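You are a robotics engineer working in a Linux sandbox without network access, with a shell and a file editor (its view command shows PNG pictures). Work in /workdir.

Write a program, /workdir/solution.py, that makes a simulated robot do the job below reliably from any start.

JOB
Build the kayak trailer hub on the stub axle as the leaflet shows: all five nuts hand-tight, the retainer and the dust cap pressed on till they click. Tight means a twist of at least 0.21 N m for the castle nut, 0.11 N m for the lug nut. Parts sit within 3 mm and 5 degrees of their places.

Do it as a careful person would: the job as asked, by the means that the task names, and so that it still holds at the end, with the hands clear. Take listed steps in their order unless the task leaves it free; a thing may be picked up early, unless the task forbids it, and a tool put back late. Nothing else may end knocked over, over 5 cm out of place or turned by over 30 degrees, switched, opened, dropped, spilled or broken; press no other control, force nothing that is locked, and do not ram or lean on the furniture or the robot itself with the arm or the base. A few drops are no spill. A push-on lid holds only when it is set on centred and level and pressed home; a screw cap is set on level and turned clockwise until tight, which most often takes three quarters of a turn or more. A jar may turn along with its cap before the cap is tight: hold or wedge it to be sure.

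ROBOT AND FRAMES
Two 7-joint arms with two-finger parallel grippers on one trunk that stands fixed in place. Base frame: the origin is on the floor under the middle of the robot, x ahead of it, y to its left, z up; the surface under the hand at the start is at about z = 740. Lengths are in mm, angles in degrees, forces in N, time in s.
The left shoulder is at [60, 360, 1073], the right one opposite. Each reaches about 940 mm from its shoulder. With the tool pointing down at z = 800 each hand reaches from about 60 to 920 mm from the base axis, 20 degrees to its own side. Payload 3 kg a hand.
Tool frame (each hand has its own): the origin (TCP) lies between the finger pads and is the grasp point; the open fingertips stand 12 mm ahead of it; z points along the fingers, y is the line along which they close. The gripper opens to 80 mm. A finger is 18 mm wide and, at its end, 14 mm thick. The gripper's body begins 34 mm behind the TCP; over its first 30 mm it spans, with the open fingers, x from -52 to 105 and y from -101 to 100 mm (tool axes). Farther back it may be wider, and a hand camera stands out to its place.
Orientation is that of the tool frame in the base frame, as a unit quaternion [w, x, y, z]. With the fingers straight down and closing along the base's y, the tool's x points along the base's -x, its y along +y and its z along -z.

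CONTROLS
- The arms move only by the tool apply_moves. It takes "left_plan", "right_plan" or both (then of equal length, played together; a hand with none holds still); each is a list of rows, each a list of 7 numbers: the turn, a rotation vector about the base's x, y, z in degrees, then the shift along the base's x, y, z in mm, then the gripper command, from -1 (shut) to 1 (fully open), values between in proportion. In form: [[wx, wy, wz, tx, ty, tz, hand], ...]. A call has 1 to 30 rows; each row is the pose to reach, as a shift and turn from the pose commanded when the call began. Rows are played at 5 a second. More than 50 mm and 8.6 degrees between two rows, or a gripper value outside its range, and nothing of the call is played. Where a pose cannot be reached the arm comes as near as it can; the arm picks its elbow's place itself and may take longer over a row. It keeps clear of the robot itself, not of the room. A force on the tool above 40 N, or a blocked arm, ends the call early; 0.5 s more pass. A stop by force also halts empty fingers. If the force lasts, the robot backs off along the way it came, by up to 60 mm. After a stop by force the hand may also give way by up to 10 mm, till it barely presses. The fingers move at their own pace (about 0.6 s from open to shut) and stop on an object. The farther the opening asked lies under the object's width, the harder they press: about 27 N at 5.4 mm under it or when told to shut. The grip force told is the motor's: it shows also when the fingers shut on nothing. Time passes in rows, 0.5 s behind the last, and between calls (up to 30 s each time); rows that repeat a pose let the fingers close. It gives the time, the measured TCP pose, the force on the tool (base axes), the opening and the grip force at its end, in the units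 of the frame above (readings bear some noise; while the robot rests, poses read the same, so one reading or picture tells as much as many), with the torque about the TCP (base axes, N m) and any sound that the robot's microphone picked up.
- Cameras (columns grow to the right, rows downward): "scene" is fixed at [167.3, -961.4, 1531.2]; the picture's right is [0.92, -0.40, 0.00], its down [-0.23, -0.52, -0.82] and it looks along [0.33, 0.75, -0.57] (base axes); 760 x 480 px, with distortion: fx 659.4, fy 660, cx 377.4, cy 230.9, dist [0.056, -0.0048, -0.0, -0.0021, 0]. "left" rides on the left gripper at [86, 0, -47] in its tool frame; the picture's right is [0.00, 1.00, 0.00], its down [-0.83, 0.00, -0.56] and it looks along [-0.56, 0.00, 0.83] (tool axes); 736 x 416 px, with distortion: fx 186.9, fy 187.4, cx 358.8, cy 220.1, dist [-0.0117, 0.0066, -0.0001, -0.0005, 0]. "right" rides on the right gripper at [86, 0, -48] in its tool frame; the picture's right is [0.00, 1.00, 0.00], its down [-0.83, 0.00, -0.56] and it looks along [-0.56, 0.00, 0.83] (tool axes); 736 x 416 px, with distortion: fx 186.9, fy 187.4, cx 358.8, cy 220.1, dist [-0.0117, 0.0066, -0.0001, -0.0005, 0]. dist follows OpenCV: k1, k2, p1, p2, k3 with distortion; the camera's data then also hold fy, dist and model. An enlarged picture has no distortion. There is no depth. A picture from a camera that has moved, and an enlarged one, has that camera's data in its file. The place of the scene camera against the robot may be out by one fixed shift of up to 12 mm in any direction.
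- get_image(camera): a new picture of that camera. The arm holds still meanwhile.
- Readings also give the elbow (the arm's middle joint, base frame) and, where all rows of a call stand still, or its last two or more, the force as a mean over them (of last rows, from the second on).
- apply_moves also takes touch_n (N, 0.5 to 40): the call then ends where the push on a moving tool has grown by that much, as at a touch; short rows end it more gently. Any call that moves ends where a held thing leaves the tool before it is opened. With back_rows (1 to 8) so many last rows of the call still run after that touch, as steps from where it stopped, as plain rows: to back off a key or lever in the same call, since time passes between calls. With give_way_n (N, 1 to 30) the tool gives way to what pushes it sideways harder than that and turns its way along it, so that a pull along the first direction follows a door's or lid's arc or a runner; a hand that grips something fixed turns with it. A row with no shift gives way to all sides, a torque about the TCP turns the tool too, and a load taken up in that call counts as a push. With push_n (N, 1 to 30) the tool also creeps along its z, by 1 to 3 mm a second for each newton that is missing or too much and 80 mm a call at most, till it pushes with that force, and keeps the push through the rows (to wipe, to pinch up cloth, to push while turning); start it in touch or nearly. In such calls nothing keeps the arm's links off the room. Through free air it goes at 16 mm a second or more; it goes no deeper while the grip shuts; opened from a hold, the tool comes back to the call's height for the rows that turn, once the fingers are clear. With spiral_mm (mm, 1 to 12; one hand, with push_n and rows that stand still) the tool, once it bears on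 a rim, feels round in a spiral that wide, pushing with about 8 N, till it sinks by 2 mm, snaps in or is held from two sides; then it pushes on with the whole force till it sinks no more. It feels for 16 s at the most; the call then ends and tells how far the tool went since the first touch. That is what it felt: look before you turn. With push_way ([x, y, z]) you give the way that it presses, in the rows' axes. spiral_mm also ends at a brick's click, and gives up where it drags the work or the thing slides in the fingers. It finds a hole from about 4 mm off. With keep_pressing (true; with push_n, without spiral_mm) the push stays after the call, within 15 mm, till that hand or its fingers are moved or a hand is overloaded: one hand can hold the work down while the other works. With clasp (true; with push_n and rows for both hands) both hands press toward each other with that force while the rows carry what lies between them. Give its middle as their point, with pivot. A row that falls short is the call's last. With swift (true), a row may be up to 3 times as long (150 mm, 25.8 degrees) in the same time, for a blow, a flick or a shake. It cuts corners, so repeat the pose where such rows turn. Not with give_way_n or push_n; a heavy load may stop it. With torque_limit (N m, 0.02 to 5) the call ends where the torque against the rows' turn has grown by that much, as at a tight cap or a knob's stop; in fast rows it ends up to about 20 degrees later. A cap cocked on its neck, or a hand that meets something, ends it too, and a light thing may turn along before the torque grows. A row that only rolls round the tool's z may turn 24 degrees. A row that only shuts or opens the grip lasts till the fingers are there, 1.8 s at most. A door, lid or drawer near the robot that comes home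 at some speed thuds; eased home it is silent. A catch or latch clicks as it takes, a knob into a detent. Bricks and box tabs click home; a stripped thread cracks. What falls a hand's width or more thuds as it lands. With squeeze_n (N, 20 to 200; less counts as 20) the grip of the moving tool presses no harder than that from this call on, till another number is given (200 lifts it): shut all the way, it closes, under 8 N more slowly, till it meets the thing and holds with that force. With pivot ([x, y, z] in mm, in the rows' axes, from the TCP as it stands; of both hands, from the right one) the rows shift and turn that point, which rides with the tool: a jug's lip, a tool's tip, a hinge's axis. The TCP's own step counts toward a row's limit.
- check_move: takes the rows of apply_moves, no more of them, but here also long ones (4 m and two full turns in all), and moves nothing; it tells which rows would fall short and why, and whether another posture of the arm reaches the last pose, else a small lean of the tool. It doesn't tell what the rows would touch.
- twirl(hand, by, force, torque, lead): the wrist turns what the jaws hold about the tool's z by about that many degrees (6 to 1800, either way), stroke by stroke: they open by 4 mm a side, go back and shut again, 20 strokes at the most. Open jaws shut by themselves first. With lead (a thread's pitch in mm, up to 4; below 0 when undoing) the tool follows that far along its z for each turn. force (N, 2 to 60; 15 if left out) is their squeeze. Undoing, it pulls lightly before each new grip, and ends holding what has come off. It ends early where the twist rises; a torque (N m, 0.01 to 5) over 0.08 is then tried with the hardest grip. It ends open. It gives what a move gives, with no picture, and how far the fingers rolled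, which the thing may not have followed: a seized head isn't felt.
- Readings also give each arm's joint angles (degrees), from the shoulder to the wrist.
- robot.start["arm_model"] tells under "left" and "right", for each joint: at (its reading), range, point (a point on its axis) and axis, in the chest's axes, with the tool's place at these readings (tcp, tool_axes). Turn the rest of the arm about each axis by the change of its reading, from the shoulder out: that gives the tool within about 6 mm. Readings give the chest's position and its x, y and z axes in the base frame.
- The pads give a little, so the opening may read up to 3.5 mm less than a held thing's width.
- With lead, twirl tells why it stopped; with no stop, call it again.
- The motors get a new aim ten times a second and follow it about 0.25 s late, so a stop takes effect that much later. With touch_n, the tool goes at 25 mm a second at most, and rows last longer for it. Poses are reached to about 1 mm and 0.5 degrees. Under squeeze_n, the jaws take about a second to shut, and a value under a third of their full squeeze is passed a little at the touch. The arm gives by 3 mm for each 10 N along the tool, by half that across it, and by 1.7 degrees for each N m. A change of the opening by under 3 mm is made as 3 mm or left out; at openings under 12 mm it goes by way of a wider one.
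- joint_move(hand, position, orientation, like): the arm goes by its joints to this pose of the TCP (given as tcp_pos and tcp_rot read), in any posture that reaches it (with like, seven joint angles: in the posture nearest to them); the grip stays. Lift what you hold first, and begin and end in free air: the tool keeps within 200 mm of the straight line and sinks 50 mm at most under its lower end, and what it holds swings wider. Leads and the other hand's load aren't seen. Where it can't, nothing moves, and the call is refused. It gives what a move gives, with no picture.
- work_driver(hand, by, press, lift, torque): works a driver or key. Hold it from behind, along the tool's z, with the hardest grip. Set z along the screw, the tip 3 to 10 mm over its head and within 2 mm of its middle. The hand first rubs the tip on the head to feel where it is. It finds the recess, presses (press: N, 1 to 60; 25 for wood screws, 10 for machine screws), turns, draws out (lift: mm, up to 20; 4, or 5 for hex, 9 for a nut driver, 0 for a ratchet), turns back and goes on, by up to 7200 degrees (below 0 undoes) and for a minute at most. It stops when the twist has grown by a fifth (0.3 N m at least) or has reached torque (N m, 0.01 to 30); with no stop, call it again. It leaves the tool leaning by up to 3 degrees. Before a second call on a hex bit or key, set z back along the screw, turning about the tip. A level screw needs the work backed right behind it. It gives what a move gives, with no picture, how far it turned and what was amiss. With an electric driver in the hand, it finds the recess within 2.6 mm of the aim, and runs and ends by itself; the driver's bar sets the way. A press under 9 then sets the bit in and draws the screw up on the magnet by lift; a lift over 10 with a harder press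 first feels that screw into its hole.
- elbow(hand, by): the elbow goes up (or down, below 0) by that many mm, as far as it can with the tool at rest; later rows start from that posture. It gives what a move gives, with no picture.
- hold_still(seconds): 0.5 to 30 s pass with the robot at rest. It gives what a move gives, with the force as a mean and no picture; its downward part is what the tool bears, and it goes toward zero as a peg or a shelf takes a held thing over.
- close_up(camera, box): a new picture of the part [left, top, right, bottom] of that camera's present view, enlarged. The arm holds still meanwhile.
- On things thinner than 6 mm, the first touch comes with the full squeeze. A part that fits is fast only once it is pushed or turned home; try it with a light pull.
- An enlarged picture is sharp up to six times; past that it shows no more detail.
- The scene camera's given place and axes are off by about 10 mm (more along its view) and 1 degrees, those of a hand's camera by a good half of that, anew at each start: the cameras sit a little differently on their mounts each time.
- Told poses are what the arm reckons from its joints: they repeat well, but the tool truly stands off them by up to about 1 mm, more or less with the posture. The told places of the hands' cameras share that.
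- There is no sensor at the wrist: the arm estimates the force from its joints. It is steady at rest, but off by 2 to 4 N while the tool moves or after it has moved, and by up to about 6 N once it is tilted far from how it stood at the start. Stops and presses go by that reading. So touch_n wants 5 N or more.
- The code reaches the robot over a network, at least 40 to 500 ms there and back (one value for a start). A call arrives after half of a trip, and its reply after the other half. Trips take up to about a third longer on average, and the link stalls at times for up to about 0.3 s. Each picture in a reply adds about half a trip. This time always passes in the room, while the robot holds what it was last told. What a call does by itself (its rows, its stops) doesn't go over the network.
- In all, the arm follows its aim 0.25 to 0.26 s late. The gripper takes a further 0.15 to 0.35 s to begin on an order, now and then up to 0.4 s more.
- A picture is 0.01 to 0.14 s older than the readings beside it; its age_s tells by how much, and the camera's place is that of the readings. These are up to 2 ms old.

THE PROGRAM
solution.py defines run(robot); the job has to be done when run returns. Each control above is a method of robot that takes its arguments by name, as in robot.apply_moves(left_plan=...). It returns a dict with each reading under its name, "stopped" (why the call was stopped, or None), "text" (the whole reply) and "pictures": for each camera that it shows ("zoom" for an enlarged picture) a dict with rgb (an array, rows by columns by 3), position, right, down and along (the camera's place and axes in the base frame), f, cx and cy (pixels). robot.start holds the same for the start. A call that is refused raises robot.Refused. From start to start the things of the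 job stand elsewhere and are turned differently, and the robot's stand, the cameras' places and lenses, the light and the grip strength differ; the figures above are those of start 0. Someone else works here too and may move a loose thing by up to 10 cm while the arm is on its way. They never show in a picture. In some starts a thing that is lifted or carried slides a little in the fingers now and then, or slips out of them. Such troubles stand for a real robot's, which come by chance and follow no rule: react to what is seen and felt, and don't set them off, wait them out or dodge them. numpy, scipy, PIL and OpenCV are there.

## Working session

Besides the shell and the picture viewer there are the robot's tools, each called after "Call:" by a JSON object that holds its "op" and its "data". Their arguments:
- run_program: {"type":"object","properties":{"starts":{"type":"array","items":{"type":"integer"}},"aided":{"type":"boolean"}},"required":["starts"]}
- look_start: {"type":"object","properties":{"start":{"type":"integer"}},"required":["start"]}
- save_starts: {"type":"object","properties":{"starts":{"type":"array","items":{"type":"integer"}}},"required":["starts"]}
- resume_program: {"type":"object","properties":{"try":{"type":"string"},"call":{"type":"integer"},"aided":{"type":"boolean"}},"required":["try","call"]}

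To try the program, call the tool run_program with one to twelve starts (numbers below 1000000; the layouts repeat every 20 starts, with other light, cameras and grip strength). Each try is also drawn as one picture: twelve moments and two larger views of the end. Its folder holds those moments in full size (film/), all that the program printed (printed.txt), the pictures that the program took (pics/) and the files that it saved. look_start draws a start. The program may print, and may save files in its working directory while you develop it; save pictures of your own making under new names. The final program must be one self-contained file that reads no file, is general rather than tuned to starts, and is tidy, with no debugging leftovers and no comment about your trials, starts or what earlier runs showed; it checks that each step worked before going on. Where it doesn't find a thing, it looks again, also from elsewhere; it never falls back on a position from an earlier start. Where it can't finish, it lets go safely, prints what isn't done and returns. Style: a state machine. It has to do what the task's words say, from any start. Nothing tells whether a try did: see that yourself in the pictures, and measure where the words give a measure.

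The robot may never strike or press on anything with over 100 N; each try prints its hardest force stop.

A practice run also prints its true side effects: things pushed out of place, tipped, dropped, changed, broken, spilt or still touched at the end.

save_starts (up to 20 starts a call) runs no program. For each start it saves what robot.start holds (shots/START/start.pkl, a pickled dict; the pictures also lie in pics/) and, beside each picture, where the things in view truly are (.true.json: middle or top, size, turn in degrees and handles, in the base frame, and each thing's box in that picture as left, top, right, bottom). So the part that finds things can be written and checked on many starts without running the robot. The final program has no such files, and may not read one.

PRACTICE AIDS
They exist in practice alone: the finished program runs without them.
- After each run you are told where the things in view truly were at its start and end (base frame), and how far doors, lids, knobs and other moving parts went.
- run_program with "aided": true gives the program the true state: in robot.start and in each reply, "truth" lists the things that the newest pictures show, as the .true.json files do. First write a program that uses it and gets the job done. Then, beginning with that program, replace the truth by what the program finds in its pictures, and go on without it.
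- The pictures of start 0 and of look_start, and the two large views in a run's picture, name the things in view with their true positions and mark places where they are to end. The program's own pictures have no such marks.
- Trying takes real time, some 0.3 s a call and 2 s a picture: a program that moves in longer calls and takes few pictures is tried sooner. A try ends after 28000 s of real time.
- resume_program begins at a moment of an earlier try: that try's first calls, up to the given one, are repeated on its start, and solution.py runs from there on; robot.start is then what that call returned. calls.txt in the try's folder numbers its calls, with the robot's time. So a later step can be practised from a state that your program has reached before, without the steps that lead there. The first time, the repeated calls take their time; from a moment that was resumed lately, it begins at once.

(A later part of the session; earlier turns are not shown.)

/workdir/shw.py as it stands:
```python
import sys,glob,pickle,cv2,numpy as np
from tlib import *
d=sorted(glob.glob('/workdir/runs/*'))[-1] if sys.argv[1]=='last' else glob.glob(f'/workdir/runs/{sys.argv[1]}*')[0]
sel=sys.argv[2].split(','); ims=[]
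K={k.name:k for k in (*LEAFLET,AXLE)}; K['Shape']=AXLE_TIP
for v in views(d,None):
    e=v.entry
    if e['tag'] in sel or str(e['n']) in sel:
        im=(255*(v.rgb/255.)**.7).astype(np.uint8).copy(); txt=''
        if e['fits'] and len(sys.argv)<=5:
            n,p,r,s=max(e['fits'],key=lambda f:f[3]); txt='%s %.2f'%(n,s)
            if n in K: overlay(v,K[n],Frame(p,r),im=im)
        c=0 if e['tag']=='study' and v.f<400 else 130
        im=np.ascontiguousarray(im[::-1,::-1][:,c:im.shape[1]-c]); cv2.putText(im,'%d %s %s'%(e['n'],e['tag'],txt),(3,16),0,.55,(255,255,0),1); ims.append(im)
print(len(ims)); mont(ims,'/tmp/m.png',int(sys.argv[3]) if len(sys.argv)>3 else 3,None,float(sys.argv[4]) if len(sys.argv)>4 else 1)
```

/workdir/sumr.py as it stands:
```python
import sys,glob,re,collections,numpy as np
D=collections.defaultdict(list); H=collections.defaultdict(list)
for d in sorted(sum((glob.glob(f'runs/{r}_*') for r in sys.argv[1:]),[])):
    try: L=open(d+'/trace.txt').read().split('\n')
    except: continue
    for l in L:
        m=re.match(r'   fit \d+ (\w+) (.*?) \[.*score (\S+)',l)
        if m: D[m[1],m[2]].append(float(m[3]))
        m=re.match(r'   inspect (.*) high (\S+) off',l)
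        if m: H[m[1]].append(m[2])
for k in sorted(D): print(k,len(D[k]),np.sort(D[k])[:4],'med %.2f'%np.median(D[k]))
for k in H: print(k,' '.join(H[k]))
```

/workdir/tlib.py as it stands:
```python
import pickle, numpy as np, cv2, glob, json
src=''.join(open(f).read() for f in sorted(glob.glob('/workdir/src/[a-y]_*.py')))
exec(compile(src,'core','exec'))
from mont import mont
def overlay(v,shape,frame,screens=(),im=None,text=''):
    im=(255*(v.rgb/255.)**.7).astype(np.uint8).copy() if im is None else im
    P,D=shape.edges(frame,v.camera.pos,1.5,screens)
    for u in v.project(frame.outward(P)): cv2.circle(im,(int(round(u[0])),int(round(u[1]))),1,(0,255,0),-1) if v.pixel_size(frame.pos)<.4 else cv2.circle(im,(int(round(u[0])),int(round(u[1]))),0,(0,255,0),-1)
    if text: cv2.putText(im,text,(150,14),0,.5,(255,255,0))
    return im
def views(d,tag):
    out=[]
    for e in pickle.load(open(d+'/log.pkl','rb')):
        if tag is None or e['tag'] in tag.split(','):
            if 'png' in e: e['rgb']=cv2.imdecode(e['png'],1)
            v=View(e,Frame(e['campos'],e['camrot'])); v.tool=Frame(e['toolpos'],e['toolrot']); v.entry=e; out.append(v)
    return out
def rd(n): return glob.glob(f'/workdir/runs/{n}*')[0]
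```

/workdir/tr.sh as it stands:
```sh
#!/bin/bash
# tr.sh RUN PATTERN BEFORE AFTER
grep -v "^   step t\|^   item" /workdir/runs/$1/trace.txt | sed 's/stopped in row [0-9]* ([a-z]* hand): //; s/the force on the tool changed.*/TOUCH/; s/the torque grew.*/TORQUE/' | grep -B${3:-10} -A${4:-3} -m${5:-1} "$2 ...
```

Call:
{"op": "run_program", "data": {"starts": [49,51,54,56,58,59,60,61,62,63,64,65], "aided": true}}

```text
start 49: the program ran to its end; ended at 2533 s after 1583 calls; force stops 0; side effects: none; picture: runs/048_start49/film.png
truly, at the start (base frame, mm): grease seal middle [696.0, -72.0, 744.0], turned 23.0 degrees; taper bearing middle [510.0, 429.0, 748.0], turned 28.0 degrees; taper bearing middle [536.0, -65.0, 747.0], turned -90.0 degrees; alloy wheel hub middle [722.0, 248.0, 786.0], turned -66.0 degrees; spindle washer middle [779.0, -9.0, 760.0], turned -78.0 degrees; castle nut middle [796.0, -125.0, 749.0], turned 103.0 degrees; blue nut retainer middle [672.0, -264.0, 746.0], turned 11.0 degrees; lug nut middle [602.0, 423.0, 749.0], turned 128.0 degrees; lug nut middle [511.0, 152.0, 749.0], turned -11.0 degrees; lug nut middle [555.0, -259.0, 749.0], turned -70.0 degrees; lug nut middle [627.0, -170.0, 749.0], turned -59.0 degrees; dust cap middle [546.0, -154.0, 756.0], turned 103.0 degrees
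truly, at the end (base frame, mm): grease seal middle [650.0, 50.0, 776.0], turned -38.0 degrees; taper bearing middle [650.0, 50.0, 787.0], turned 25.0 degrees; taper bearing middle [650.0, 50.0, 843.0], turned -120.0 degrees; alloy wheel hub middle [650.0, 50.0, 817.0], turned -83.0 degrees; spindle washer middle [650.0, 50.0, 852.0], turned -125.0 degrees; castle nut middle [650.0, 50.0, 863.0], turned 82.0 degrees; blue nut retainer middle [650.0, 50.0, 868.0], turned 6.0 degrees; lug nut middle [682.0, 90.0, 857.0], turned 82.0 degrees; lug nut middle [610.0, 81.0, 857.0], turned 112.0 degrees; lug nut middle [619.0, 10.0, 857.0], turned -98.0 degrees; lug nut middle [690.0, 19.0, 857.0], turned -8.0 degrees; dust cap middle [650.0, 50.0, 868.0], turned 80.0 degrees
Setback: the inner bearing is no longer where it was
The hub is built.
step 12 calls 1583 real 3603 cpu 57

start 51: the program ran to its end; ended at 1855 s after 1192 calls; force stops 0; side effects: none; picture: runs/048_start51/film.png
truly, at the start (base frame, mm): grease seal middle [481.0, 32.0, 744.0], turned -149.0 degrees; taper bearing middle [446.0, 120.0, 748.0], turned -96.0 degrees; taper bearing middle [531.0, -190.0, 747.0], turned -89.0 degrees; alloy wheel hub middle [577.0, 262.0, 786.0], turned 78.0 degrees; spindle washer middle [662.0, -203.0, 760.0], turned -108.0 degrees; castle nut middle [562.0, -114.0, 749.0], turned -124.0 degrees; blue nut retainer middle [736.0, -89.0, 746.0], turned 84.0 degrees; lug nut middle [705.0, 17.0, 749.0], turned -23.0 degrees; lug nut middle [498.0, -48.0, 749.0], turned -160.0 degrees; lug nut middle [436.0, -324.0, 749.0], turned 168.0 degrees; lug nut middle [445.0, -118.0, 749.0], turned -173.0 degrees; dust cap middle [457.0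, -213.0, 756.0], turned 71.0 degrees; washer stand middle [662.0, -203.0, 752.0], turned -108.0 degrees
truly, at the end (base frame, mm): grease seal middle [600.0, 0.0, 776.0], turned -104.0 degrees; taper bearing middle [600.0, 0.0, 787.0], turned -64.0 degrees; taper bearing middle [600.0, -1.0, 843.0], turned -112.0 degrees; alloy wheel hub middle [600.0, 0.0, 817.0], turned 89.0 degrees; spindle washer middle [600.0, -1.0, 852.0], turned -128.0 degrees; castle nut middle [600.0, 0.0, 863.0], turned 129.0 degrees; blue nut retainer middle [600.0, 0.0, 868.0], turned -50.0 degrees; lug nut middle [635.0, -37.0, 857.0], turned 164.0 degrees; lug nut middle [565.0, 37.0, 857.0], turned 164.0 degrees; lug nut middle [563.0, -35.0, 857.0], turned -107.0 degrees; lug nut middle [637.0, 35.0, 857.0], turned -166.0 degrees; dust cap middle [600.0, 0.0, 868.0], turned 55.0 degrees; washer stand middle [662.0, -203.0, 752.0], turned -108.0 degrees
The hub is built.
step 12 calls 1192 real 3293 cpu 36

start 54: the program ran to its end; ended at 2030 s after 1182 calls; force stops 0; side effects: none; picture: runs/048_start54/film.png
truly, at the start (base frame, mm): grease seal middle [454.0, 334.0, 744.0], turned -127.0 degrees; taper bearing middle [512.0, 190.0, 748.0], turned -125.0 degrees; taper bearing middle [485.0, -182.0, 747.0], turned -74.0 degrees; alloy wheel hub middle [702.0, 201.0, 786.0], turned -3.0 degrees; spindle washer middle [723.0, -83.0, 760.0], turned -93.0 degrees; castle nut middle [531.0, 94.0, 749.0], turned -94.0 degrees; blue nut retainer middle [655.0, -214.0, 746.0], turned -66.0 degrees; lug nut middle [735.0, 93.0, 749.0], turned 7.0 degrees; lug nut middle [788.0, 310.0, 749.0], turned 21.0 degrees; lug nut middle [709.0, -159.0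, 749.0], turned -3.0 degrees; lug nut middle [573.0, -172.0, 749.0], turned 41.0 degrees; dust cap middle [444.0, -92.0, 756.0], turned 131.0 degrees; washer stand middle [723.0, -83.0, 752.0], turned -93.0 degrees
truly, at the end (base frame, mm): grease seal middle [600.0, 0.0, 776.0], turned -128.0 degrees; taper bearing middle [600.0, 0.0, 787.0], turned -113.0 degrees; taper bearing middle [600.0, 0.0, 842.0], turned -94.0 degrees; alloy wheel hub middle [600.0, 0.0, 817.0], turned -2.0 degrees; spindle washer middle [599.0, 0.0, 852.0], turned 104.0 degrees; castle nut middle [600.0, 0.0, 863.0], turned -19.0 degrees; blue nut retainer middle [600.0, 0.0, 868.0], turned -80.0 degrees; lug nut middle [635.0, -37.0, 857.0], turned 103.0 degrees; lug nut middle [565.0, 37.0, 857.0], turned 103.0 degrees; lug nut middle [563.0, -34.0, 857.0], turned -166.0 degrees; lug nut middle [637.0, 35.0, 857.0], turned -108.0 degrees; dust cap middle [600.0, 0.0, 868.0], turned 99.0 degrees
Setback: the right arm did not get there: stopped in row 3 (right hand): the held thing left the tool; the commanded pose is now the measured one
Setback: the left arm did not get there: stopped in row 15 (left hand): the held thing left the tool; the commanded pose is now the measured one
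The hub is built.
step 12 calls 1182 real 3360 cpu 37

start 56: the program ran to its end; ended at 2100 s after 1144 calls; force stops 0; side effects: none; picture: runs/048_start56/film.png
truly, at the start (base frame, mm): grease seal middle [604.0, 104.0, 744.0], turned 111.0 degrees; taper bearing middle [524.0, 225.0, 748.0], turned -96.0 degrees; taper bearing middle [490.0, -69.0, 747.0], turned -92.0 degrees; alloy wheel hub middle [692.0, 302.0, 786.0], turned -26.0 degrees; spindle washer middle [678.0, -160.0, 760.0], turned -100.0 degrees; castle nut middle [714.0, 71.0, 749.0], turned 82.0 degrees; blue nut retainer middle [438.0, -367.0, 746.0], turned -97.0 degrees; lug nut middle [722.0, 143.0, 749.0], turned -149.0 degrees; lug nut middle [420.0, 242.0, 749.0], turned -125.0 degrees; lug nut middle [678.0, -86.0, 749.0], turned 100.0 degrees; lug nut middle [556.0, -203.0, 749.0], turned -3.0 degrees; dust cap middle [484.0, -261.0, 756.0], turned 9.0 degrees; washer stand middle [678.0, -160.0, 752.0], turned -100.0 degrees; leaflet middle [926.0, -126.0, 873.0], turned -86.0 degrees
truly, at the end (base frame, mm): grease seal middle [600.0, 0.0, 776.0], turned 170.0 degrees; taper bearing middle [600.0, -1.0, 787.0], turned -85.0 degrees; taper bearing middle [600.0, 0.0, 843.0], turned -124.0 degrees; alloy wheel hub middle [600.0, 0.0, 817.0], turned 0.0 degrees; spindle washer middle [600.0, 0.0, 852.0], turned -99.0 degrees; castle nut middle [600.0, 0.0, 863.0], turned -169.0 degrees; blue nut retainer middle [600.0, 0.0, 868.0], turned -95.0 degrees; lug nut middle [636.0, -36.0, 857.0], turned 105.0 degrees; lug nut middle [564.0, 35.0, 857.0], turned 104.0 degrees; lug nut middle [636.0, 36.0, 857.0], turned -164.0 degrees; lug nut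 middle [564.0, -36.0, 857.0], turned -120.0 degrees; dust cap middle [600.0, 0.0, 868.0], turned -6.0 degrees
The hub is built.
step 12 calls 1144 real 3113 cpu 42

start 58: the program ran to its end; ended at 2423 s after 1352 calls; force stops 0; side effects: none; picture: runs/048_start58/film.png
truly, at the start (base frame, mm): grease seal middle [409.0, -67.0, 744.0], turned -1.0 degrees; taper bearing middle [530.0, 297.0, 748.0], turned -49.0 degrees; taper bearing middle [443.0, -190.0, 747.0], turned -115.0 degrees; alloy wheel hub middle [657.0, -85.0, 786.0], turned 76.0 degrees; spindle washer middle [678.0, -241.0, 760.0], turned -95.0 degrees; castle nut middle [740.0, -353.0, 749.0], turned 29.0 degrees; blue nut retainer middle [524.0, -465.0, 746.0], turned 102.0 degrees; lug nut middle [430.0, 227.0, 749.0], turned -58.0 degrees; lug nut middle [587.0, 122.0, 749.0], turned -79.0 degrees; lug nut middle [514.0, -334.0, 749.0], turned -137.0 degrees; lug nut middle [447.0, 14.0, 749.0], turned -141.0 degrees; dust cap middle [436.0, -325.0, 756.0], turned -98.0 degrees
truly, at the end (base frame, mm): grease seal middle [550.0, -100.0, 776.0], turned -46.0 degrees; taper bearing middle [550.0, -100.0, 787.0], turned -36.0 degrees; taper bearing middle [550.0, -100.0, 843.0], turned -164.0 degrees; alloy wheel hub middle [550.0, -100.0, 817.0], turned -2.0 degrees; spindle washer middle [550.0, -100.0, 852.0], turned -137.0 degrees; castle nut middle [550.0, -100.0, 863.0], turned -68.0 degrees; blue nut retainer middle [550.0, -100.0, 868.0], turned 103.0 degrees; lug nut middle [516.0, -63.0, 857.0], turned 103.0 degrees; lug nut middle [585.0, -137.0, 857.0], turned 103.0 degrees; lug nut middle [587.0, -66.0, 857.0], turned -107.0 degrees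; lug nut middle [513.0, -135.0, 857.0], turned -167.0 degrees; dust cap middle [550.0, -100.0, 868.0], turned -119.0 degrees; washer stand middle [678.0, -241.0, 752.0], turned -95.0 degrees
Setback: the right arm did not get there: stopped in row 6 (right hand): the held thing left the tool; the commanded pose is now the measured one
Setback: the right arm did not get there: stopped in row 3 (right hand): the held thing left the tool; the commanded pose is now the measured one
Setback: the right arm did not get there: stopped in row 16 (right hand): the held thing left the tool; the commanded pose is now the measured one
Setback: the right arm did not get there: stopped in row 7 (right hand): the held thing left the tool; the commanded pose is now the measured one
Setback: the left arm did not get there: stopped in row 19 (left hand): the held thing left the tool; the commanded pose is now the measured one
Setback: the right arm did not get there: stopped in row 5 (right hand): the held thing left the tool; the commanded pose is now the measured one
The hub is built.
step 12 calls 1352 real 3356 cpu 55

start 59: the program ran to its end; ended at 634 s after 418 calls; force stops 0; side effects: none; picture: runs/048_start59/film.png
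truly, at the start (base frame, mm): grease seal middle [512.0, -20.0, 744.0], turned 131.0 degrees; taper bearing middle [628.0, 400.0, 748.0], turned -78.0 degrees; taper bearing middle [591.0, -116.0, 747.0], turned -100.0 degrees; alloy wheel hub middle [766.0, 466.0, 786.0], turned -81.0 degrees; spindle washer middle [764.0, -39.0, 760.0], turned -72.0 degrees; castle nut middle [776.0, 128.0, 749.0], turned -132.0 degrees; blue nut retainer middle [625.0, -207.0, 746.0], turned 17.0 degrees; lug nut middle [520.0, 461.0, 749.0], turned -63.0 degrees; lug nut middle [554.0, 302.0, 749.0], turned 118.0 degrees; lug nut middle [609.0, 29.0, 749.0], turned 147.0 degrees; lug nut middle [587.0, -53.0, 749.0], turned 75.0 degrees; dust cap middle [713.0, -140.0, 756.0], turned -150.0 degrees
truly, at the end (base frame, mm): grease seal middle [650.0, 100.0, 776.0], turned 101.0 degrees; taper bearing middle [650.0, 100.0, 788.0], turned -79.0 degrees; taper bearing middle [591.0, -116.0, 747.0], turned -100.0 degrees; alloy wheel hub middle [651.0, 101.0, 818.0], turned -95.0 degrees; spindle washer middle [764.0, -39.0, 760.0], turned -72.0 degrees; castle nut middle [776.0, 128.0, 749.0], turned -132.0 degrees; blue nut retainer middle [625.0, -207.0, 746.0], turned 17.0 degrees; lug nut middle [520.0, 461.0, 749.0], turned -63.0 degrees; lug nut middle [554.0, 302.0, 749.0], turned 118.0 degrees; lug nut middle [499.0, -32.0, 750.0], turned -172.0 degrees; lug nut middle [587.0, -53.0, 749.0], turned 75.0 degrees; dust cap middle [713.0, -140.0, 756.0], turned -150.0 degrees
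Setback: the hub is not seen on its seat
The hub is not found.
Not done: hub, outer bearing, washer, castle nut, retainer, lug nut, lug nut, lug nut, lug nut, dust cap.
step 2 calls 418 real 575 cpu 35

start 60: the program ran to its end; ended at 1971 s after 1249 calls; force stops 0; side effects: none; picture: runs/048_start60/film.png
truly, at the start (base frame, mm): grease seal middle [546.0, 26.0, 744.0], turned 7.0 degrees; taper bearing middle [715.0, 290.0, 748.0], turned 172.0 degrees; taper bearing middle [516.0, -139.0, 747.0], turned -81.0 degrees; alloy wheel hub middle [727.0, 133.0, 786.0], turned -176.0 degrees; spindle washer middle [788.0, -14.0, 760.0], turned -75.0 degrees; castle nut middle [607.0, -116.0, 749.0], turned 156.0 degrees; blue nut retainer middle [568.0, -327.0, 746.0], turned -53.0 degrees; lug nut middle [545.0, 162.0, 749.0], turned -27.0 degrees; lug nut middle [650.0, 409.0, 749.0], turned -144.0 degrees; lug nut middle [566.0, -250.0, 749.0], turned 76.0 degrees; lug nut middle [645.0, -245.0, 749.0], turned -25.0 degrees; dust cap middle [461.0, 14.0, 756.0], turned 127.0 degrees; washer stand middle [788.0, -14.0, 752.0], turned -75.0 degrees
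truly, at the end (base frame, mm): grease seal middle [650.0, -1.0, 776.0], turned 33.0 degrees; taper bearing middle [650.0, 0.0, 787.0], turned -131.0 degrees; taper bearing middle [650.0, 0.0, 843.0], turned -107.0 degrees; alloy wheel hub middle [650.0, 0.0, 817.0], turned -177.0 degrees; spindle washer middle [649.0, 0.0, 852.0], turned -115.0 degrees; castle nut middle [650.0, 0.0, 863.0], turned 67.0 degrees; blue nut retainer middle [650.0, 0.0, 868.0], turned -45.0 degrees; lug nut middle [612.0, 34.0, 857.0], turned 109.0 degrees; lug nut middle [684.0, 38.0, 857.0], turned 19.0 degrees; lug nut middle [616.0, -38.0, 857.0], turned -162.0 degrees; lug nut middle [688.0, -34.0, 857.0], turned -12.0 degrees; dust cap middle [650.0, 0.0, 868.0], turned 173.0 degrees
Setback: the left arm did not get there: stopped in row 18 (left hand): the held thing left the tool; the commanded pose is now the measured one
Setback: the fingers did not close on the inner bearing
Setback: the left arm did not get there: stopped in row 3 (left hand): the held thing left the tool; the commanded pose is now the measured one
Setback: the retainer is not in the fingers as it should be
Setback: the right arm did not get there: stopped in row 1 (right hand): the held thing left the tool; the commanded pose is now the measured one
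Setback: the right arm was stopped: stopped in row 1 (right hand): the held thing left the tool; the commanded pose is now the measured one
The hub is built.
step 12 calls 1249 real 3037 cpu 42

start 61: the program ran to its end; ended at 1898 s after 1266 calls; force stops 0; side effects: none; picture: runs/048_start61/film.png
truly, at the start (base frame, mm): grease seal middle [517.0, 176.0, 744.0], turned 32.0 degrees; taper bearing middle [430.0, 101.0, 748.0], turned -106.0 degrees; taper bearing middle [469.0, -12.0, 747.0], turned -93.0 degrees; alloy wheel hub middle [655.0, 140.0, 786.0], turned 77.0 degrees; spindle washer middle [709.0, -76.0, 760.0], turned -104.0 degrees; castle nut middle [546.0, -262.0, 749.0], turned 75.0 degrees; blue nut retainer middle [630.0, -360.0, 746.0], turned -144.0 degrees; lug nut middle [474.0, 341.0, 749.0], turned 123.0 degrees; lug nut middle [704.0, 263.0, 749.0], turned -83.0 degrees; lug nut middle [455.0, -192.0, 749.0], turned 62.0 degrees; lug nut middle [513.0, -162.0, 749.0], turned 24.0 degrees; dust cap middle [732.0, -247.0, 756.0], turned 42.0 degrees; washer stand middle [709.0, -76.0, 752.0], turned -104.0 degrees; leaflet middle [898.0, -19.0, 873.0], turned -94.0 degrees
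truly, at the end (base frame, mm): grease seal middle [600.0, 50.0, 776.0], turned 47.0 degrees; taper bearing middle [600.0, 50.0, 843.0], turned -142.0 degrees; alloy wheel hub middle [600.0, 50.0, 817.0], turned 177.0 degrees; spindle washer middle [600.0, 50.0, 852.0], turned -123.0 degrees; castle nut middle [600.0, 50.0, 863.0], turned 70.0 degrees; blue nut retainer middle [600.0, 50.0, 868.0], turned -145.0 degrees; lug nut middle [634.0, 12.0, 857.0], turned 102.0 degrees; lug nut middle [566.0, 88.0, 857.0], turned 102.0 degrees; lug nut middle [562.0, 16.0, 857.0], turned -168.0 degrees; lug nut middle [638.0, 84.0, 857.0], turned -168.0 degrees; dust cap middle [600.0, 50.0, 868.0], turned 23.0 degrees
Setback: the left arm did not get there: stopped in row 6 (left hand): the held thing left the tool; the commanded pose is now the measured one
Setback: the left arm did not get there: stopped in row 12 (left hand): the held thing left the tool; the commanded pose is now the measured one
The hub is built.
step 12 calls 1266 real 2868 cpu 47

start 62: the program ran to its end; ended at 1895 s after 1129 calls; force stops 0; side effects: none; picture: runs/048_start62/film.png
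truly, at the start (base frame, mm): grease seal middle [781.0, 153.0, 744.0], turned -68.0 degrees; taper bearing middle [457.0, 339.0, 748.0], turned 160.0 degrees; taper bearing middle [479.0, 2.0, 747.0], turned -56.0 degrees; alloy wheel hub middle [601.0, 434.0, 786.0], turned -31.0 degrees; spindle washer middle [783.0, 53.0, 760.0], turned -108.0 degrees; castle nut middle [586.0, -85.0, 749.0], turned -102.0 degrees; blue nut retainer middle [537.0, 143.0, 746.0], turned 85.0 degrees; lug nut middle [709.0, 221.0, 749.0], turned -152.0 degrees; lug nut middle [502.0, 195.0, 749.0], turned 164.0 degrees; lug nut middle [488.0, -237.0, 749.0], turned -2.0 degrees; lug nut middle [729.0, -109.0, 749.0], turned -167.0 degrees; dust cap middle [602.0, -222.0, 756.0], turned 76.0 degrees; washer stand middle [783.0, 53.0, 752.0], turned -108.0 degrees
truly, at the end (base frame, mm): grease seal middle [650.0, 100.0, 776.0], turned -23.0 degrees; taper bearing middle [650.0, 100.0, 787.0], turned 155.0 degrees; taper bearing middle [650.0, 100.0, 843.0], turned -12.0 degrees; alloy wheel hub middle [650.0, 100.0, 817.0], turned -3.0 degrees; spindle washer middle [650.0, 100.0, 852.0], turned -65.0 degrees; castle nut middle [650.0, 100.0, 863.0], turned -173.0 degrees; blue nut retainer middle [650.0, 100.0, 868.0], turned 101.0 degrees; lug nut middle [684.0, 62.0, 857.0], turned 102.0 degrees; lug nut middle [612.0, 66.0, 857.0], turned -168.0 degrees; lug nut middle [616.0, 137.0, 857.0], turned -79.0 degrees; lug nut middle [687.0, 134.0, 857.0], turned -167.0 degrees; dust cap middle [650.0, 100.0, 868.0], turned 58.0 degrees
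Setback: the lug nut is no longer where it was
The hub is built.
step 12 calls 1129 real 2917 cpu 37

start 63: the program ran to its end; ended at 2201 s after 1295 calls; force stops 0; side effects: none; picture: runs/048_start63/film.png
truly, at the start (base frame, mm): grease seal middle [400.0, 268.0, 744.0], turned -98.0 degrees; taper bearing middle [620.0, 51.0, 748.0], turned -179.0 degrees; taper bearing middle [458.0, -236.0, 747.0], turned -75.0 degrees; alloy wheel hub middle [495.0, 136.0, 786.0], turned 92.0 degrees; spindle washer middle [643.0, -210.0, 760.0], turned -94.0 degrees; castle nut middle [393.0, 3.0, 749.0], turned 45.0 degrees; blue nut retainer middle [421.0, -369.0, 746.0], turned 72.0 degrees; lug nut middle [461.0, 369.0, 749.0], turned 99.0 degrees; lug nut middle [337.0, 76.0, 749.0], turned -157.0 degrees; lug nut middle [540.0, -173.0, 749.0], turned 172.0 degrees; lug nut middle [534.0, -276.0, 749.0], turned 57.0 degrees; dust cap middle [370.0, -119.0, 756.0], turned 2.0 degrees; washer stand middle [643.0, -210.0, 752.0], turned -94.0 degrees; leaflet middle [825.0, 51.0, 873.0], turned -97.0 degrees
truly, at the end (base frame, mm): grease seal middle [500.0, -50.0, 776.0], turned -82.0 degrees; taper bearing middle [500.0, -50.0, 787.0], turned 74.0 degrees; taper bearing middle [500.0, -50.0, 843.0], turned -97.0 degrees; alloy wheel hub middle [500.0, -50.0, 817.0], turned 88.0 degrees; spindle washer middle [501.0, -51.0, 852.0], turned -171.0 degrees; castle nut middle [500.0, -50.0, 863.0], turned 70.0 degrees; blue nut retainer middle [500.0, -50.0, 868.0], turned 74.0 degrees; lug nut middle [535.0, -87.0, 857.0], turned 103.0 degrees; lug nut middle [465.0, -12.0, 857.0], turned -18.0 degrees; lug nut middle [463.0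, -84.0, 857.0], turned -106.0 degrees; lug nut middle [537.0, -15.0, 857.0], turned -167.0 degrees; dust cap middle [500.0, -50.0, 870.0], turned 0.0 degrees; work gloves middle [866.0, 448.0, 753.0], turned -82.0 degrees
The hub is built.
step 12 calls 1295 real 3286 cpu 45

start 64: the program ran to its end; ended at 2015 s after 1039 calls; force stops 0; side effects: none; picture: runs/048_start64/film.png
truly, at the start (base frame, mm): grease seal middle [492.0, -15.0, 744.0], turned -160.0 degrees; taper bearing middle [360.0, 328.0, 748.0], turned 41.0 degrees; taper bearing middle [385.0, -40.0, 747.0], turned -65.0 degrees; alloy wheel hub middle [493.0, 259.0, 786.0], turned -93.0 degrees; spindle washer middle [642.0, -62.0, 760.0], turned -101.0 degrees; castle nut middle [348.0, 152.0, 749.0], turned 94.0 degrees; blue nut retainer middle [385.0, 52.0, 746.0], turned 7.0 degrees; lug nut middle [563.0, 402.0, 749.0], turned -109.0 degrees; lug nut middle [329.0, 226.0, 749.0], turned 23.0 degrees; lug nut middle [514.0, -161.0, 749.0], turned 150.0 degrees; lug nut middle [354.0, -174.0, 749.0], turned 159.0 degrees; dust cap middle [661.0, 171.0, 756.0], turned 17.0 degrees; washer stand middle [642.0, -62.0, 752.0], turned -101.0 degrees; leaflet middle [833.0, 10.0, 873.0], turned -96.0 degrees
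truly, at the end (base frame, mm): grease seal middle [500.0, 100.0, 776.0], turned -114.0 degrees; alloy wheel hub middle [500.0, 100.0, 817.0], turned -93.0 degrees; spindle washer middle [500.0, 100.0, 852.0], turned -59.0 degrees; lug nut middle [534.0, 62.0, 857.0], turned 102.0 degrees; lug nut middle [538.0, 134.0, 857.0], turned -108.0 degrees; lug nut middle [466.0, 138.0, 857.0], turned -18.0 degrees; lug nut middle [462.0, 66.0, 857.0], turned 132.0 degrees; dust cap middle [500.0, 100.0, 870.0], turned 30.0 degrees; wheel chock middle [900.0, -420.0, 790.0], turned -96.0 degrees
The hub is built.
step 12 calls 1039 real 3161 cpu 33

start 65: the program ran to its end; ended at 1842 s after 1038 calls; force stops 0; side effects: none; picture: runs/048_start65/film.png
truly, at the start (base frame, mm): grease seal middle [448.0, 0.0, 744.0], turned 110.0 degrees; taper bearing middle [573.0, 313.0, 748.0], turned -142.0 degrees; taper bearing middle [601.0, -142.0, 747.0], turned -114.0 degrees; alloy wheel hub middle [650.0, 172.0, 786.0], turned -135.0 degrees; spindle washer middle [715.0, -156.0, 760.0], turned -95.0 degrees; castle nut middle [744.0, -10.0, 749.0], turned -161.0 degrees; blue nut retainer middle [504.0, -272.0, 746.0], turned -34.0 degrees; lug nut middle [515.0, 99.0, 749.0], turned -53.0 degrees; lug nut middle [783.0, 356.0, 749.0], turned -141.0 degrees; lug nut middle [579.0, -337.0, 749.0], turned -166.0 degrees; lug nut middle [429.0, -66.0, 749.0], turned -158.0 degrees; dust cap middle [501.0, -153.0, 756.0], turned 56.0 degrees
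truly, at the end (base frame, mm): grease seal middle [600.0, 0.0, 776.0], turned 65.0 degrees; taper bearing middle [600.0, 0.0, 787.0], turned -128.0 degrees; taper bearing middle [600.0, 0.0, 843.0], turned 151.0 degrees; alloy wheel hub middle [600.0, 0.0, 817.0], turned -91.0 degrees; spindle washer middle [599.0, 0.0, 852.0], turned -130.0 degrees; castle nut middle [600.0, 0.0, 863.0], turned 56.0 degrees; blue nut retainer middle [600.0, 0.0, 868.0], turned -48.0 degrees; lug nut middle [635.0, -36.0, 857.0], turned 103.0 degrees; lug nut middle [564.0, 37.0, 857.0], turned 104.0 degrees; lug nut middle [563.0, -35.0, 857.0], turned -106.0 degrees; lug nut middle [636.0, 36.0, 857.0], turned 14.0 degrees; dust cap middle [600.0, 0.0, 870.0], turned 26.0 degrees
Setback: the castle nut is no longer where it was
The hub is built.
step 12 calls 1038 real 3089 cpu 34
```

```bash
cd /workdir && cut -c1-200 runs/048_start59/trace.txt | grep -v "step t\|trim\|   item" | tail -42; python3 sumr.py 048 | cut -c1-330
```

```text
   let go t 265.6 p [650.3, 100.0, 849.1] yaw -0.2 F [-2.0, 0.5, 0.5] T [0.06, -0.24, 0.01] gap 56.2  
SECURE call 173 t 268.9 inner bearing
   fit 45 inspect inner bearing [650.16 100.3  783.86] tilt 2.7 yaw 0.3 score 0.81
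   inspect inner bearing high 3.79 off [0.14 0.05]
      TRUE grease seal [650.0, 100.0, 779.0] yaw 101.0 tilt 3 [773.0, 784.0]
      TRUE taper bearing [650.0, 100.0, 790.0] yaw -78.0 tilt 3 [782.0, 799.0]
CHOOSE lug nut right [609.  28. 754.  87. -10.   0.] cost 4.2 put [501. -31. 755. 127. -10.   0.] cpu 0.6 [  2.  -7.  -5. 125.  -0.  62.  -2.]
FETCH call 182 t 280.5 hub
   fit 46 pick lug nut [621.97  19.67 750.68] tilt 90.0 yaw 136.6 score 0.73
   fit 47 in_hand lug nut [620.31  19.41 772.06] tilt 89.6 yaw -176.5 score 0.81
   held [  8.3  -11.63   2.72] [-27.7  50. ] gap 32.5
SET_DOWN call 194 t 299.7 hub
   fit 48 in_hand lug nut [514.29 -30.   775.99] tilt 89.5 yaw -165.5 score 0.82
   held [  7.98 -11.6    2.96] [-27.6  50. ] gap 32.5
   let go t 311.8 p [501.1, -30.7, 754.1] yaw 127.0 F [0.2, 0.1, 1.4] T [0.31, 0.07, 0.07] gap 43.6  
CHOOSE hub left [766. 465. 824.  14.   0.   0.] cost 0.0 put None cpu 0.5 [  3.  -3. -21. 120.  -1.  62. -17.]
FETCH call 209 t 325.8 hub
   fit 49 pick hub [766.19 466.17 739.2 ] tilt 0.1 yaw 13.7 score 0.72
   fit 50 in_hand hub [765.78 466.24 761.04] tilt 0.2 yaw 13.5 score 0.67
   held [ 0.21 -0.11 84.86] [-0.   0.2] gap 58.2
MOUNT call 221 t 342.6 hub
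   fit 51 in_hand hub [650.26 100.53 912.  ] tilt 0.1 yaw 0.1 score 0.67
   held [ 0.24 -0.13 84.9 ] [-0.   0.2] gap 58.2
   let go t 363.0 p [651.3, 100.6, 856.4] yaw -0.0 F [-1.2, -0.2, 1.2] T [-0.05, -0.14, 0.06] gap 69.2  
SECURE call 233 t 366.1 hub
   fit 52 inspect hub [650.72 100.48 770.4 ] tilt 0.7 yaw -0.2 score 0.44
   fit 53 inspect hub [650.34  99.82 770.31] tilt 0.7 yaw -7.7 score 0.43
   inspect hub high None off [0. 0.]
      TRUE grease seal [650.0, 100.0, 776.0] yaw 101.0 tilt 0 [772.0, 780.0]
      TRUE taper bearing [650.0, 100.0, 788.0] yaw -79.0 tilt 0 [780.0, 795.0]
      TRUE alloy wheel hub [651.0, 101.0, 818.0] yaw -95.0 tilt 2 [769.0, 867.0]
   SETBACK the hub is not seen on its seat
      TRUE [([651.0, 101.0, 818.0], 2)]
RECOVER call 240 t 374.4 hub
SEARCH call 242 t 378.2 hub
   fit 91 inspect hub [651.2  100.97 770.12] tilt 0.4 yaw -7.2 score 0.44
   fit 92 inspect hub [650.5   99.79 770.35] tilt 0.7 yaw -0.6 score 0.41
   inspect hub high None off [0. 0.]
      TRUE grease seal [650.0, 100.0, 776.0] yaw 101.0 tilt 0 [772.0, 780.0]
      TRUE taper bearing [650.0, 100.0, 788.0] yaw -79.0 tilt 0 [780.0, 795.0]
      TRUE alloy wheel hub [651.0, 101.0, 818.0] yaw -95.0 tilt 2 [769.0, 867.0]
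FINISH call 412 t 624.1 hub
('gauge', 'Shape') 48 [0.47 0.48 0.6  0.62] med 0.69
('in_hand', 'castle nut') 34 [0.59 0.62 0.63 0.65] med 0.68
('in_hand', 'dust cap') 23 [0.78 0.78 0.79 0.81] med 0.83
('in_hand', 'grease seal') 24 [0.93 0.94 0.94 0.94] med 0.96
('in_hand', 'hub') 25 [0.66 0.66 0.67 0.67] med 0.75
('in_hand', 'inner bearing') 27 [0.68 0.69 0.69 0.7 ] med 0.74
('in_hand', 'lug nut') 309 [0.4  0.43 0.45 0.47] med 0.74
('in_hand', 'outer bearing') 22 [0.7  0.71 0.72 0.72] med 0.74
('in_hand', 'retainer') 25 [0.77 0.78 0.79 0.8 ] med 0.89
('in_hand', 'washer') 28 [0.9  0.92 0.92 0.92] med 0.94
('inspect', 'castle nut') 22 [0.66 0.68 0.71 0.71] med 0.74
('inspect', 'dust cap') 22 [0.85 0.85 0.86 0.86] med 0.89
('inspect', 'grease seal') 12 [0.85 0.9  0.92 0.94] med 0.95
('inspect', 'hub') 17 [0.17 0.2  0.41 0.43] med 0.72
('inspect', 'inner bearing') 12 [0.73 0.77 0.8  0.81] med 0.82
('inspect', 'lug nut') 88 [0.59 0.62 0.65 0.66] med 0.74
('inspect', 'outer bearing') 11 [0.69 0.69 0.74 0.75] med 0.80
('inspect', 'retainer') 22 [0.82 0.83 0.84 0.84] med 0.85
('inspect', 'washer') 12 [0.47 0.7  0.76 0.79] med 0.83
('pick', 'castle nut') 21 [0.03 0.67 0.68 0.7 ] med 0.77
('pick', 'dust cap') 12 [0.9  0.92 0.92 0.93] med 0.94
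('pick', 'grease seal') 12 [0.93 0.93 0.93 0.94] med 0.94
('pick', 'hub') 13 [0.69 0.71 0.72 0.73] med 0.75
('pick', 'inner bearing') 17 [0.08 0.71 0.73 0.74] med 0.79
('pick', 'lug nut') 157 [0.05 0.52 0.53 0.53] med 0.69
('pick', 'outer bearing') 12 [0.78 0.78 0.79 0.81] med 0.82
('pick', 'retainer') 14 [0.83 0.85 0.85 0.86] med 0.87
('pick', 'washer') 15 [0.87 0.87 0.87 0.87] med 0.88
('sight_hub', 'Shape') 111 [0.36 0.47 0.54 0.59] med 0.83
grease seal 1.91 2.92 3.08 4.05 3.44 3.71 2.45 2.44 2.11 2.05 4.23 2.1
inner bearing 1.57 56.24 58.67 3.77 3.11 3.79 59.91 1.95 55.15 2.09 57.35 2.4
hub 0.23 0.15 5.75 0.93 None 0.19 None None 2.73 0.21 2.86 0.21 5.53 1.68
outer bearing 10.61 2.68 8.38 0.89 8.81 0.48 10.18 0.68 9.33 6.35 9.58
washer 7.14 1.2 7.04 0.33 7.29 -0.7 8.29 -0.17 7.34 5.9 7.45
castle nut 6.08 0.08 5.62 -0.33 5.93 -0.24 6.53 0.45 5.91 -0.18 5.99 -0.13 6.07 0.06 5.95 0.07 6.23 -0.0 6.16 0.81 6.04 -0.42
retainer 1.1 -0.03 0.72 -0.45 1.06 -0.43 1.25 -0.07 1.03 -0.13 1.17 -0.3 0.92 -0.34 1.07 -0.0 1.17 -0.0 1.38 0.33 0.99 -0.28
lug nut 8.91 0.1 9.1 0.15 8.99 0.23 9.02 0.51 8.45 -2.14 8.7 -0.16 8.89 0.21 8.86 0.17 7.89 0.31 8.93 0.31 8.11 0.71 9.42 0.01 9.05 0.66 9.15 0.23 9.42 1.29 9.64 1.18 9.14 0.84 9.8 0.93 9.94 0.89 9.62 -2.21 8.8 0.44 9.13 0.4 8.96 0.15 8.64 0.17 9.4 0.72 10.25 0.31 9.6 0.28 9.28 1.1 9.12 -0.38 9.37 0.45 9.37 0.45 8.97 -0.0 8.88 0
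dust cap 0.47 -0.35 0.06 -1.06 0.35 -0.71 0.48 -0.53 0.38 -0.78 0.57 -0.76 0.52 -0.78 0.47 -0.83 0.71 0.76 0.63 0.73 0.49 0.51
```

```bash
cd /workdir && grep -H "inspect hub \[\|inspect washer \[" runs/048_*/trace.txt | cut -c6-140; python3 shw.py 048_start59 52,53,91,92 2 1.5; cp /tmp/m.png /tmp/m1.png;  python3 shw.py 048_start59 52,53,91,92 2 1.5 raw
```

```text
048_start49/trace.txt:   fit 64 inspect hub [650.55  49.81 771.27] tilt 0.4 yaw 8.2 score 0.72
048_start49/trace.txt:   fit 74 inspect washer [650.22  49.36 857.33] tilt 0.3 yaw 10.7 score 0.90
048_start51/trace.txt:   fit 51 inspect hub [600.64  -0.58 771.26] tilt 0.9 yaw 0.2 score 0.82
048_start51/trace.txt:   fit 61 inspect washer [599.96  -0.37 852.16] tilt 2.7 yaw 0.9 score 0.83
048_start54/trace.txt:   fit 50 inspect hub [599.79  -0.71 776.57] tilt 0.9 yaw -0.6 score 0.79
048_start54/trace.txt:   fit 64 inspect washer [600.43  -0.46 857.43] tilt 0.3 yaw -0.6 score 0.88
048_start56/trace.txt:   fit 82 inspect hub [599.85  -0.03 771.81] tilt 0.4 yaw 0.7 score 0.73
048_start56/trace.txt:   fit 92 inspect washer [599.8   -0.2  850.23] tilt 0.4 yaw 2.6 score 0.79
048_start58/trace.txt:   fit 77 inspect hub [549.29 -99.75 772.43] tilt 0.2 yaw -30.8 score 0.20
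048_start58/trace.txt:   fit 78 inspect hub [551.37 -98.75 783.89] tilt 0.4 yaw 7.6 score 0.17
048_start58/trace.txt:   fit 97 inspect hub [ 550.12 -100.47  771.58] tilt 0.1 yaw -0.4 score 0.83
048_start58/trace.txt:   fit 107 inspect washer [ 550.14 -100.27  858.18] tilt 0.1 yaw -0.3 score 0.89
048_start59/trace.txt:   fit 52 inspect hub [650.72 100.48 770.4 ] tilt 0.7 yaw -0.2 score 0.44
048_start59/trace.txt:   fit 53 inspect hub [650.34  99.82 770.31] tilt 0.7 yaw -7.7 score 0.43
048_start59/trace.txt:   fit 91 inspect hub [651.2  100.97 770.12] tilt 0.4 yaw -7.2 score 0.44
048_start59/trace.txt:   fit 92 inspect hub [650.5   99.79 770.35] tilt 0.7 yaw -0.6 score 0.41
048_start60/trace.txt:   fit 67 inspect hub [650.    -1.46 774.37] tilt 0.2 yaw 7.2 score 0.72
048_start60/trace.txt:   fit 77 inspect washer [649.96   0.09 849.55] tilt 0.4 yaw 6.6 score 0.76
048_start61/trace.txt:   fit 86 inspect hub [600.7   49.7  770.97] tilt 0.1 yaw -0.1 score 0.75
048_start61/trace.txt:   fit 96 inspect washer [598.98  49.75 858.47] tilt 1.7 yaw 4.2 score 0.70
048_start62/trace.txt:   fit 52 inspect hub [649.47  98.93 773.28] tilt 0.2 yaw -0.2 score 0.78
048_start62/trace.txt:   fit 62 inspect washer [649.51  99.28 849.75] tilt 0.3 yaw -2.0 score 0.85
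048_start63/trace.txt:   fit 61 inspect hub [499.96 -49.59 770.79] tilt 0.2 yaw -0.1 score 0.84
048_start63/trace.txt:   fit 71 inspect washer [500.6  -49.77 857.42] tilt 0.1 yaw -2.1 score 0.83
048_start64/trace.txt:   fit 53 inspect hub [499.88  98.99 776.21] tilt 0.5 yaw -7.0 score 0.70
048_start64/trace.txt:   fit 63 inspect washer [499.32 101.39 857.86] tilt 7.4 yaw -1.7 score 0.47
048_start64/trace.txt:   fit 65 inspect washer [499.13 100.32 856.04] tilt 8.2 yaw -1.2 score 0.80
048_start65/trace.txt:   fit 53 inspect hub [600.04   0.21 772.46] tilt 0.2 yaw 0.1 score 0.81
048_start65/trace.txt:   fit 63 inspect washer [599.84  -1.26 857.58] tilt 0.2 yaw 1.6 score 0.92
4
4
```

View /tmp/m1.png

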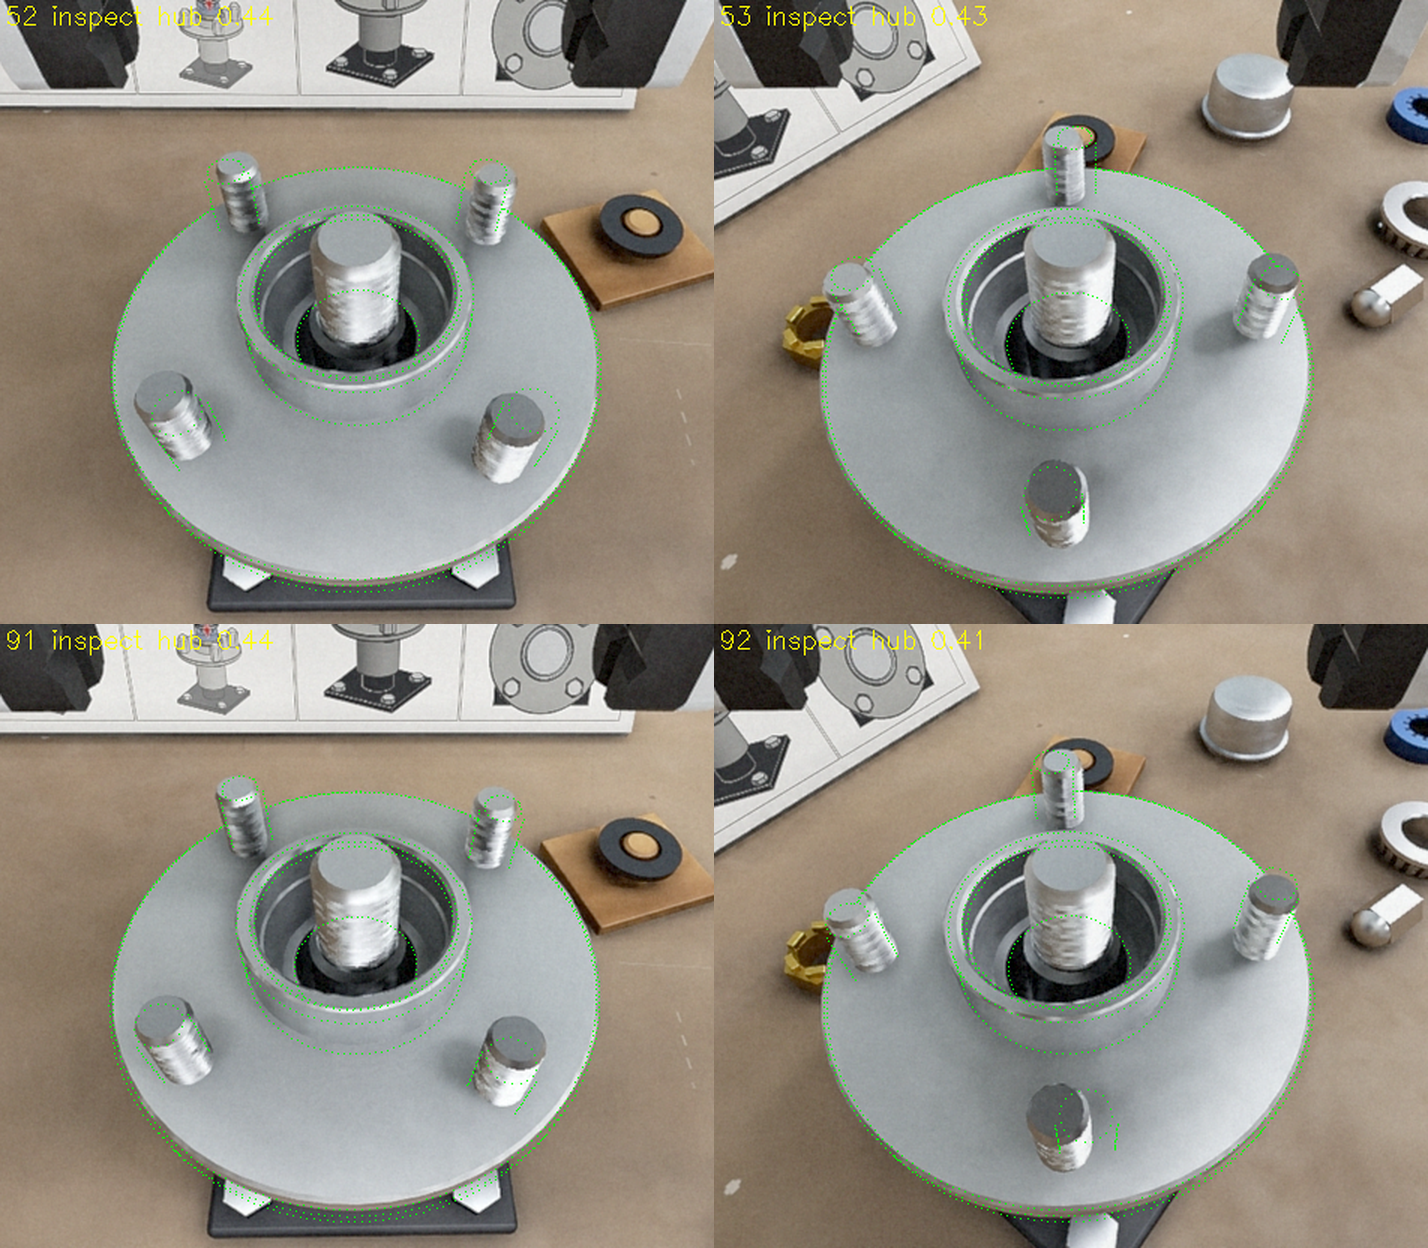

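```bash
cd /workdir && ./tr.sh 048_start58 "fit 77 " 12 10 | cut -c1-220; python3 shw.py 048_start58 77,78,97 3 1.1
```

```text
      TRUE taper bearing [550.0, -100.0, 789.0] yaw -35.0 tilt 2 [780.0, 797.0]
CHOOSE hub right [656. -87. 824. 166.   0.   0.] cost 0.6 put None cpu 0.4 [-21.  -3.   4. 120.   0.  62. -17.]
FETCH call 197 t 302.6 hub
   fit 66 pick hub [657.19 -85.01 740.2 ] tilt 0.1 yaw 76.1 score 0.85
   fit 67 in_hand hub [657.05 -84.43 761.99] tilt 0.4 yaw 76.1 score 0.79
   held [-0.22 -0.42 84.81] [-0.1  0.3] gap 58.4
MOUNT call 210 t 324.9 hub
   play t 327.9 p [625.1, -2.7, 857.4] yaw 133.8 F [-1.0, -1.7, -1.0] T [0.2, -0.15, 0.06] gap 52.1  the held thing left the tool; the commanded pose is now the measured one
   SETBACK the right arm did not get there: the held thing left the tool; the commanded pose is now the measured one
      TRUE [([642.0, -48.0, 786.0], 0)]
RECOVER call 212 t 327.9 hub
SEARCH call 216 t 334.2 hub
   fit 77 inspect hub [549.29 -99.75 772.43] tilt 0.2 yaw -30.8 score 0.20
   fit 78 inspect hub [551.37 -98.75 783.89] tilt 0.4 yaw 7.6 score 0.17
   inspect hub high None off [106.77  14.72]
CHOOSE hub right [643. -48. 824.  60.   0.   0.] cost 0.1 put None cpu 0.4 [-9. 24. 22. 95. -6. 74. 15.]
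FETCH call 302 t 481.6 hub
   fit 94 pick hub [643.01 -47.34 740.38] tilt 0.1 yaw 62.5 score 0.84
   fit 95 in_hand hub [643.4  -47.35 761.91] tilt 0.1 yaw 62.4 score 0.81
   held [ 0.05  0.03 84.1 ] [ 0.2 -0.1] gap 58.4
MOUNT call 314 t 502.3 hub
   fit 96 in_hand hub [550.43 -99.62 913.5 ] tilt 0.1 yaw -0.4 score 0.81
   held [ 0.12  0.06 84.1 ] [ 0.2 -0.1] gap 58.4
3
```

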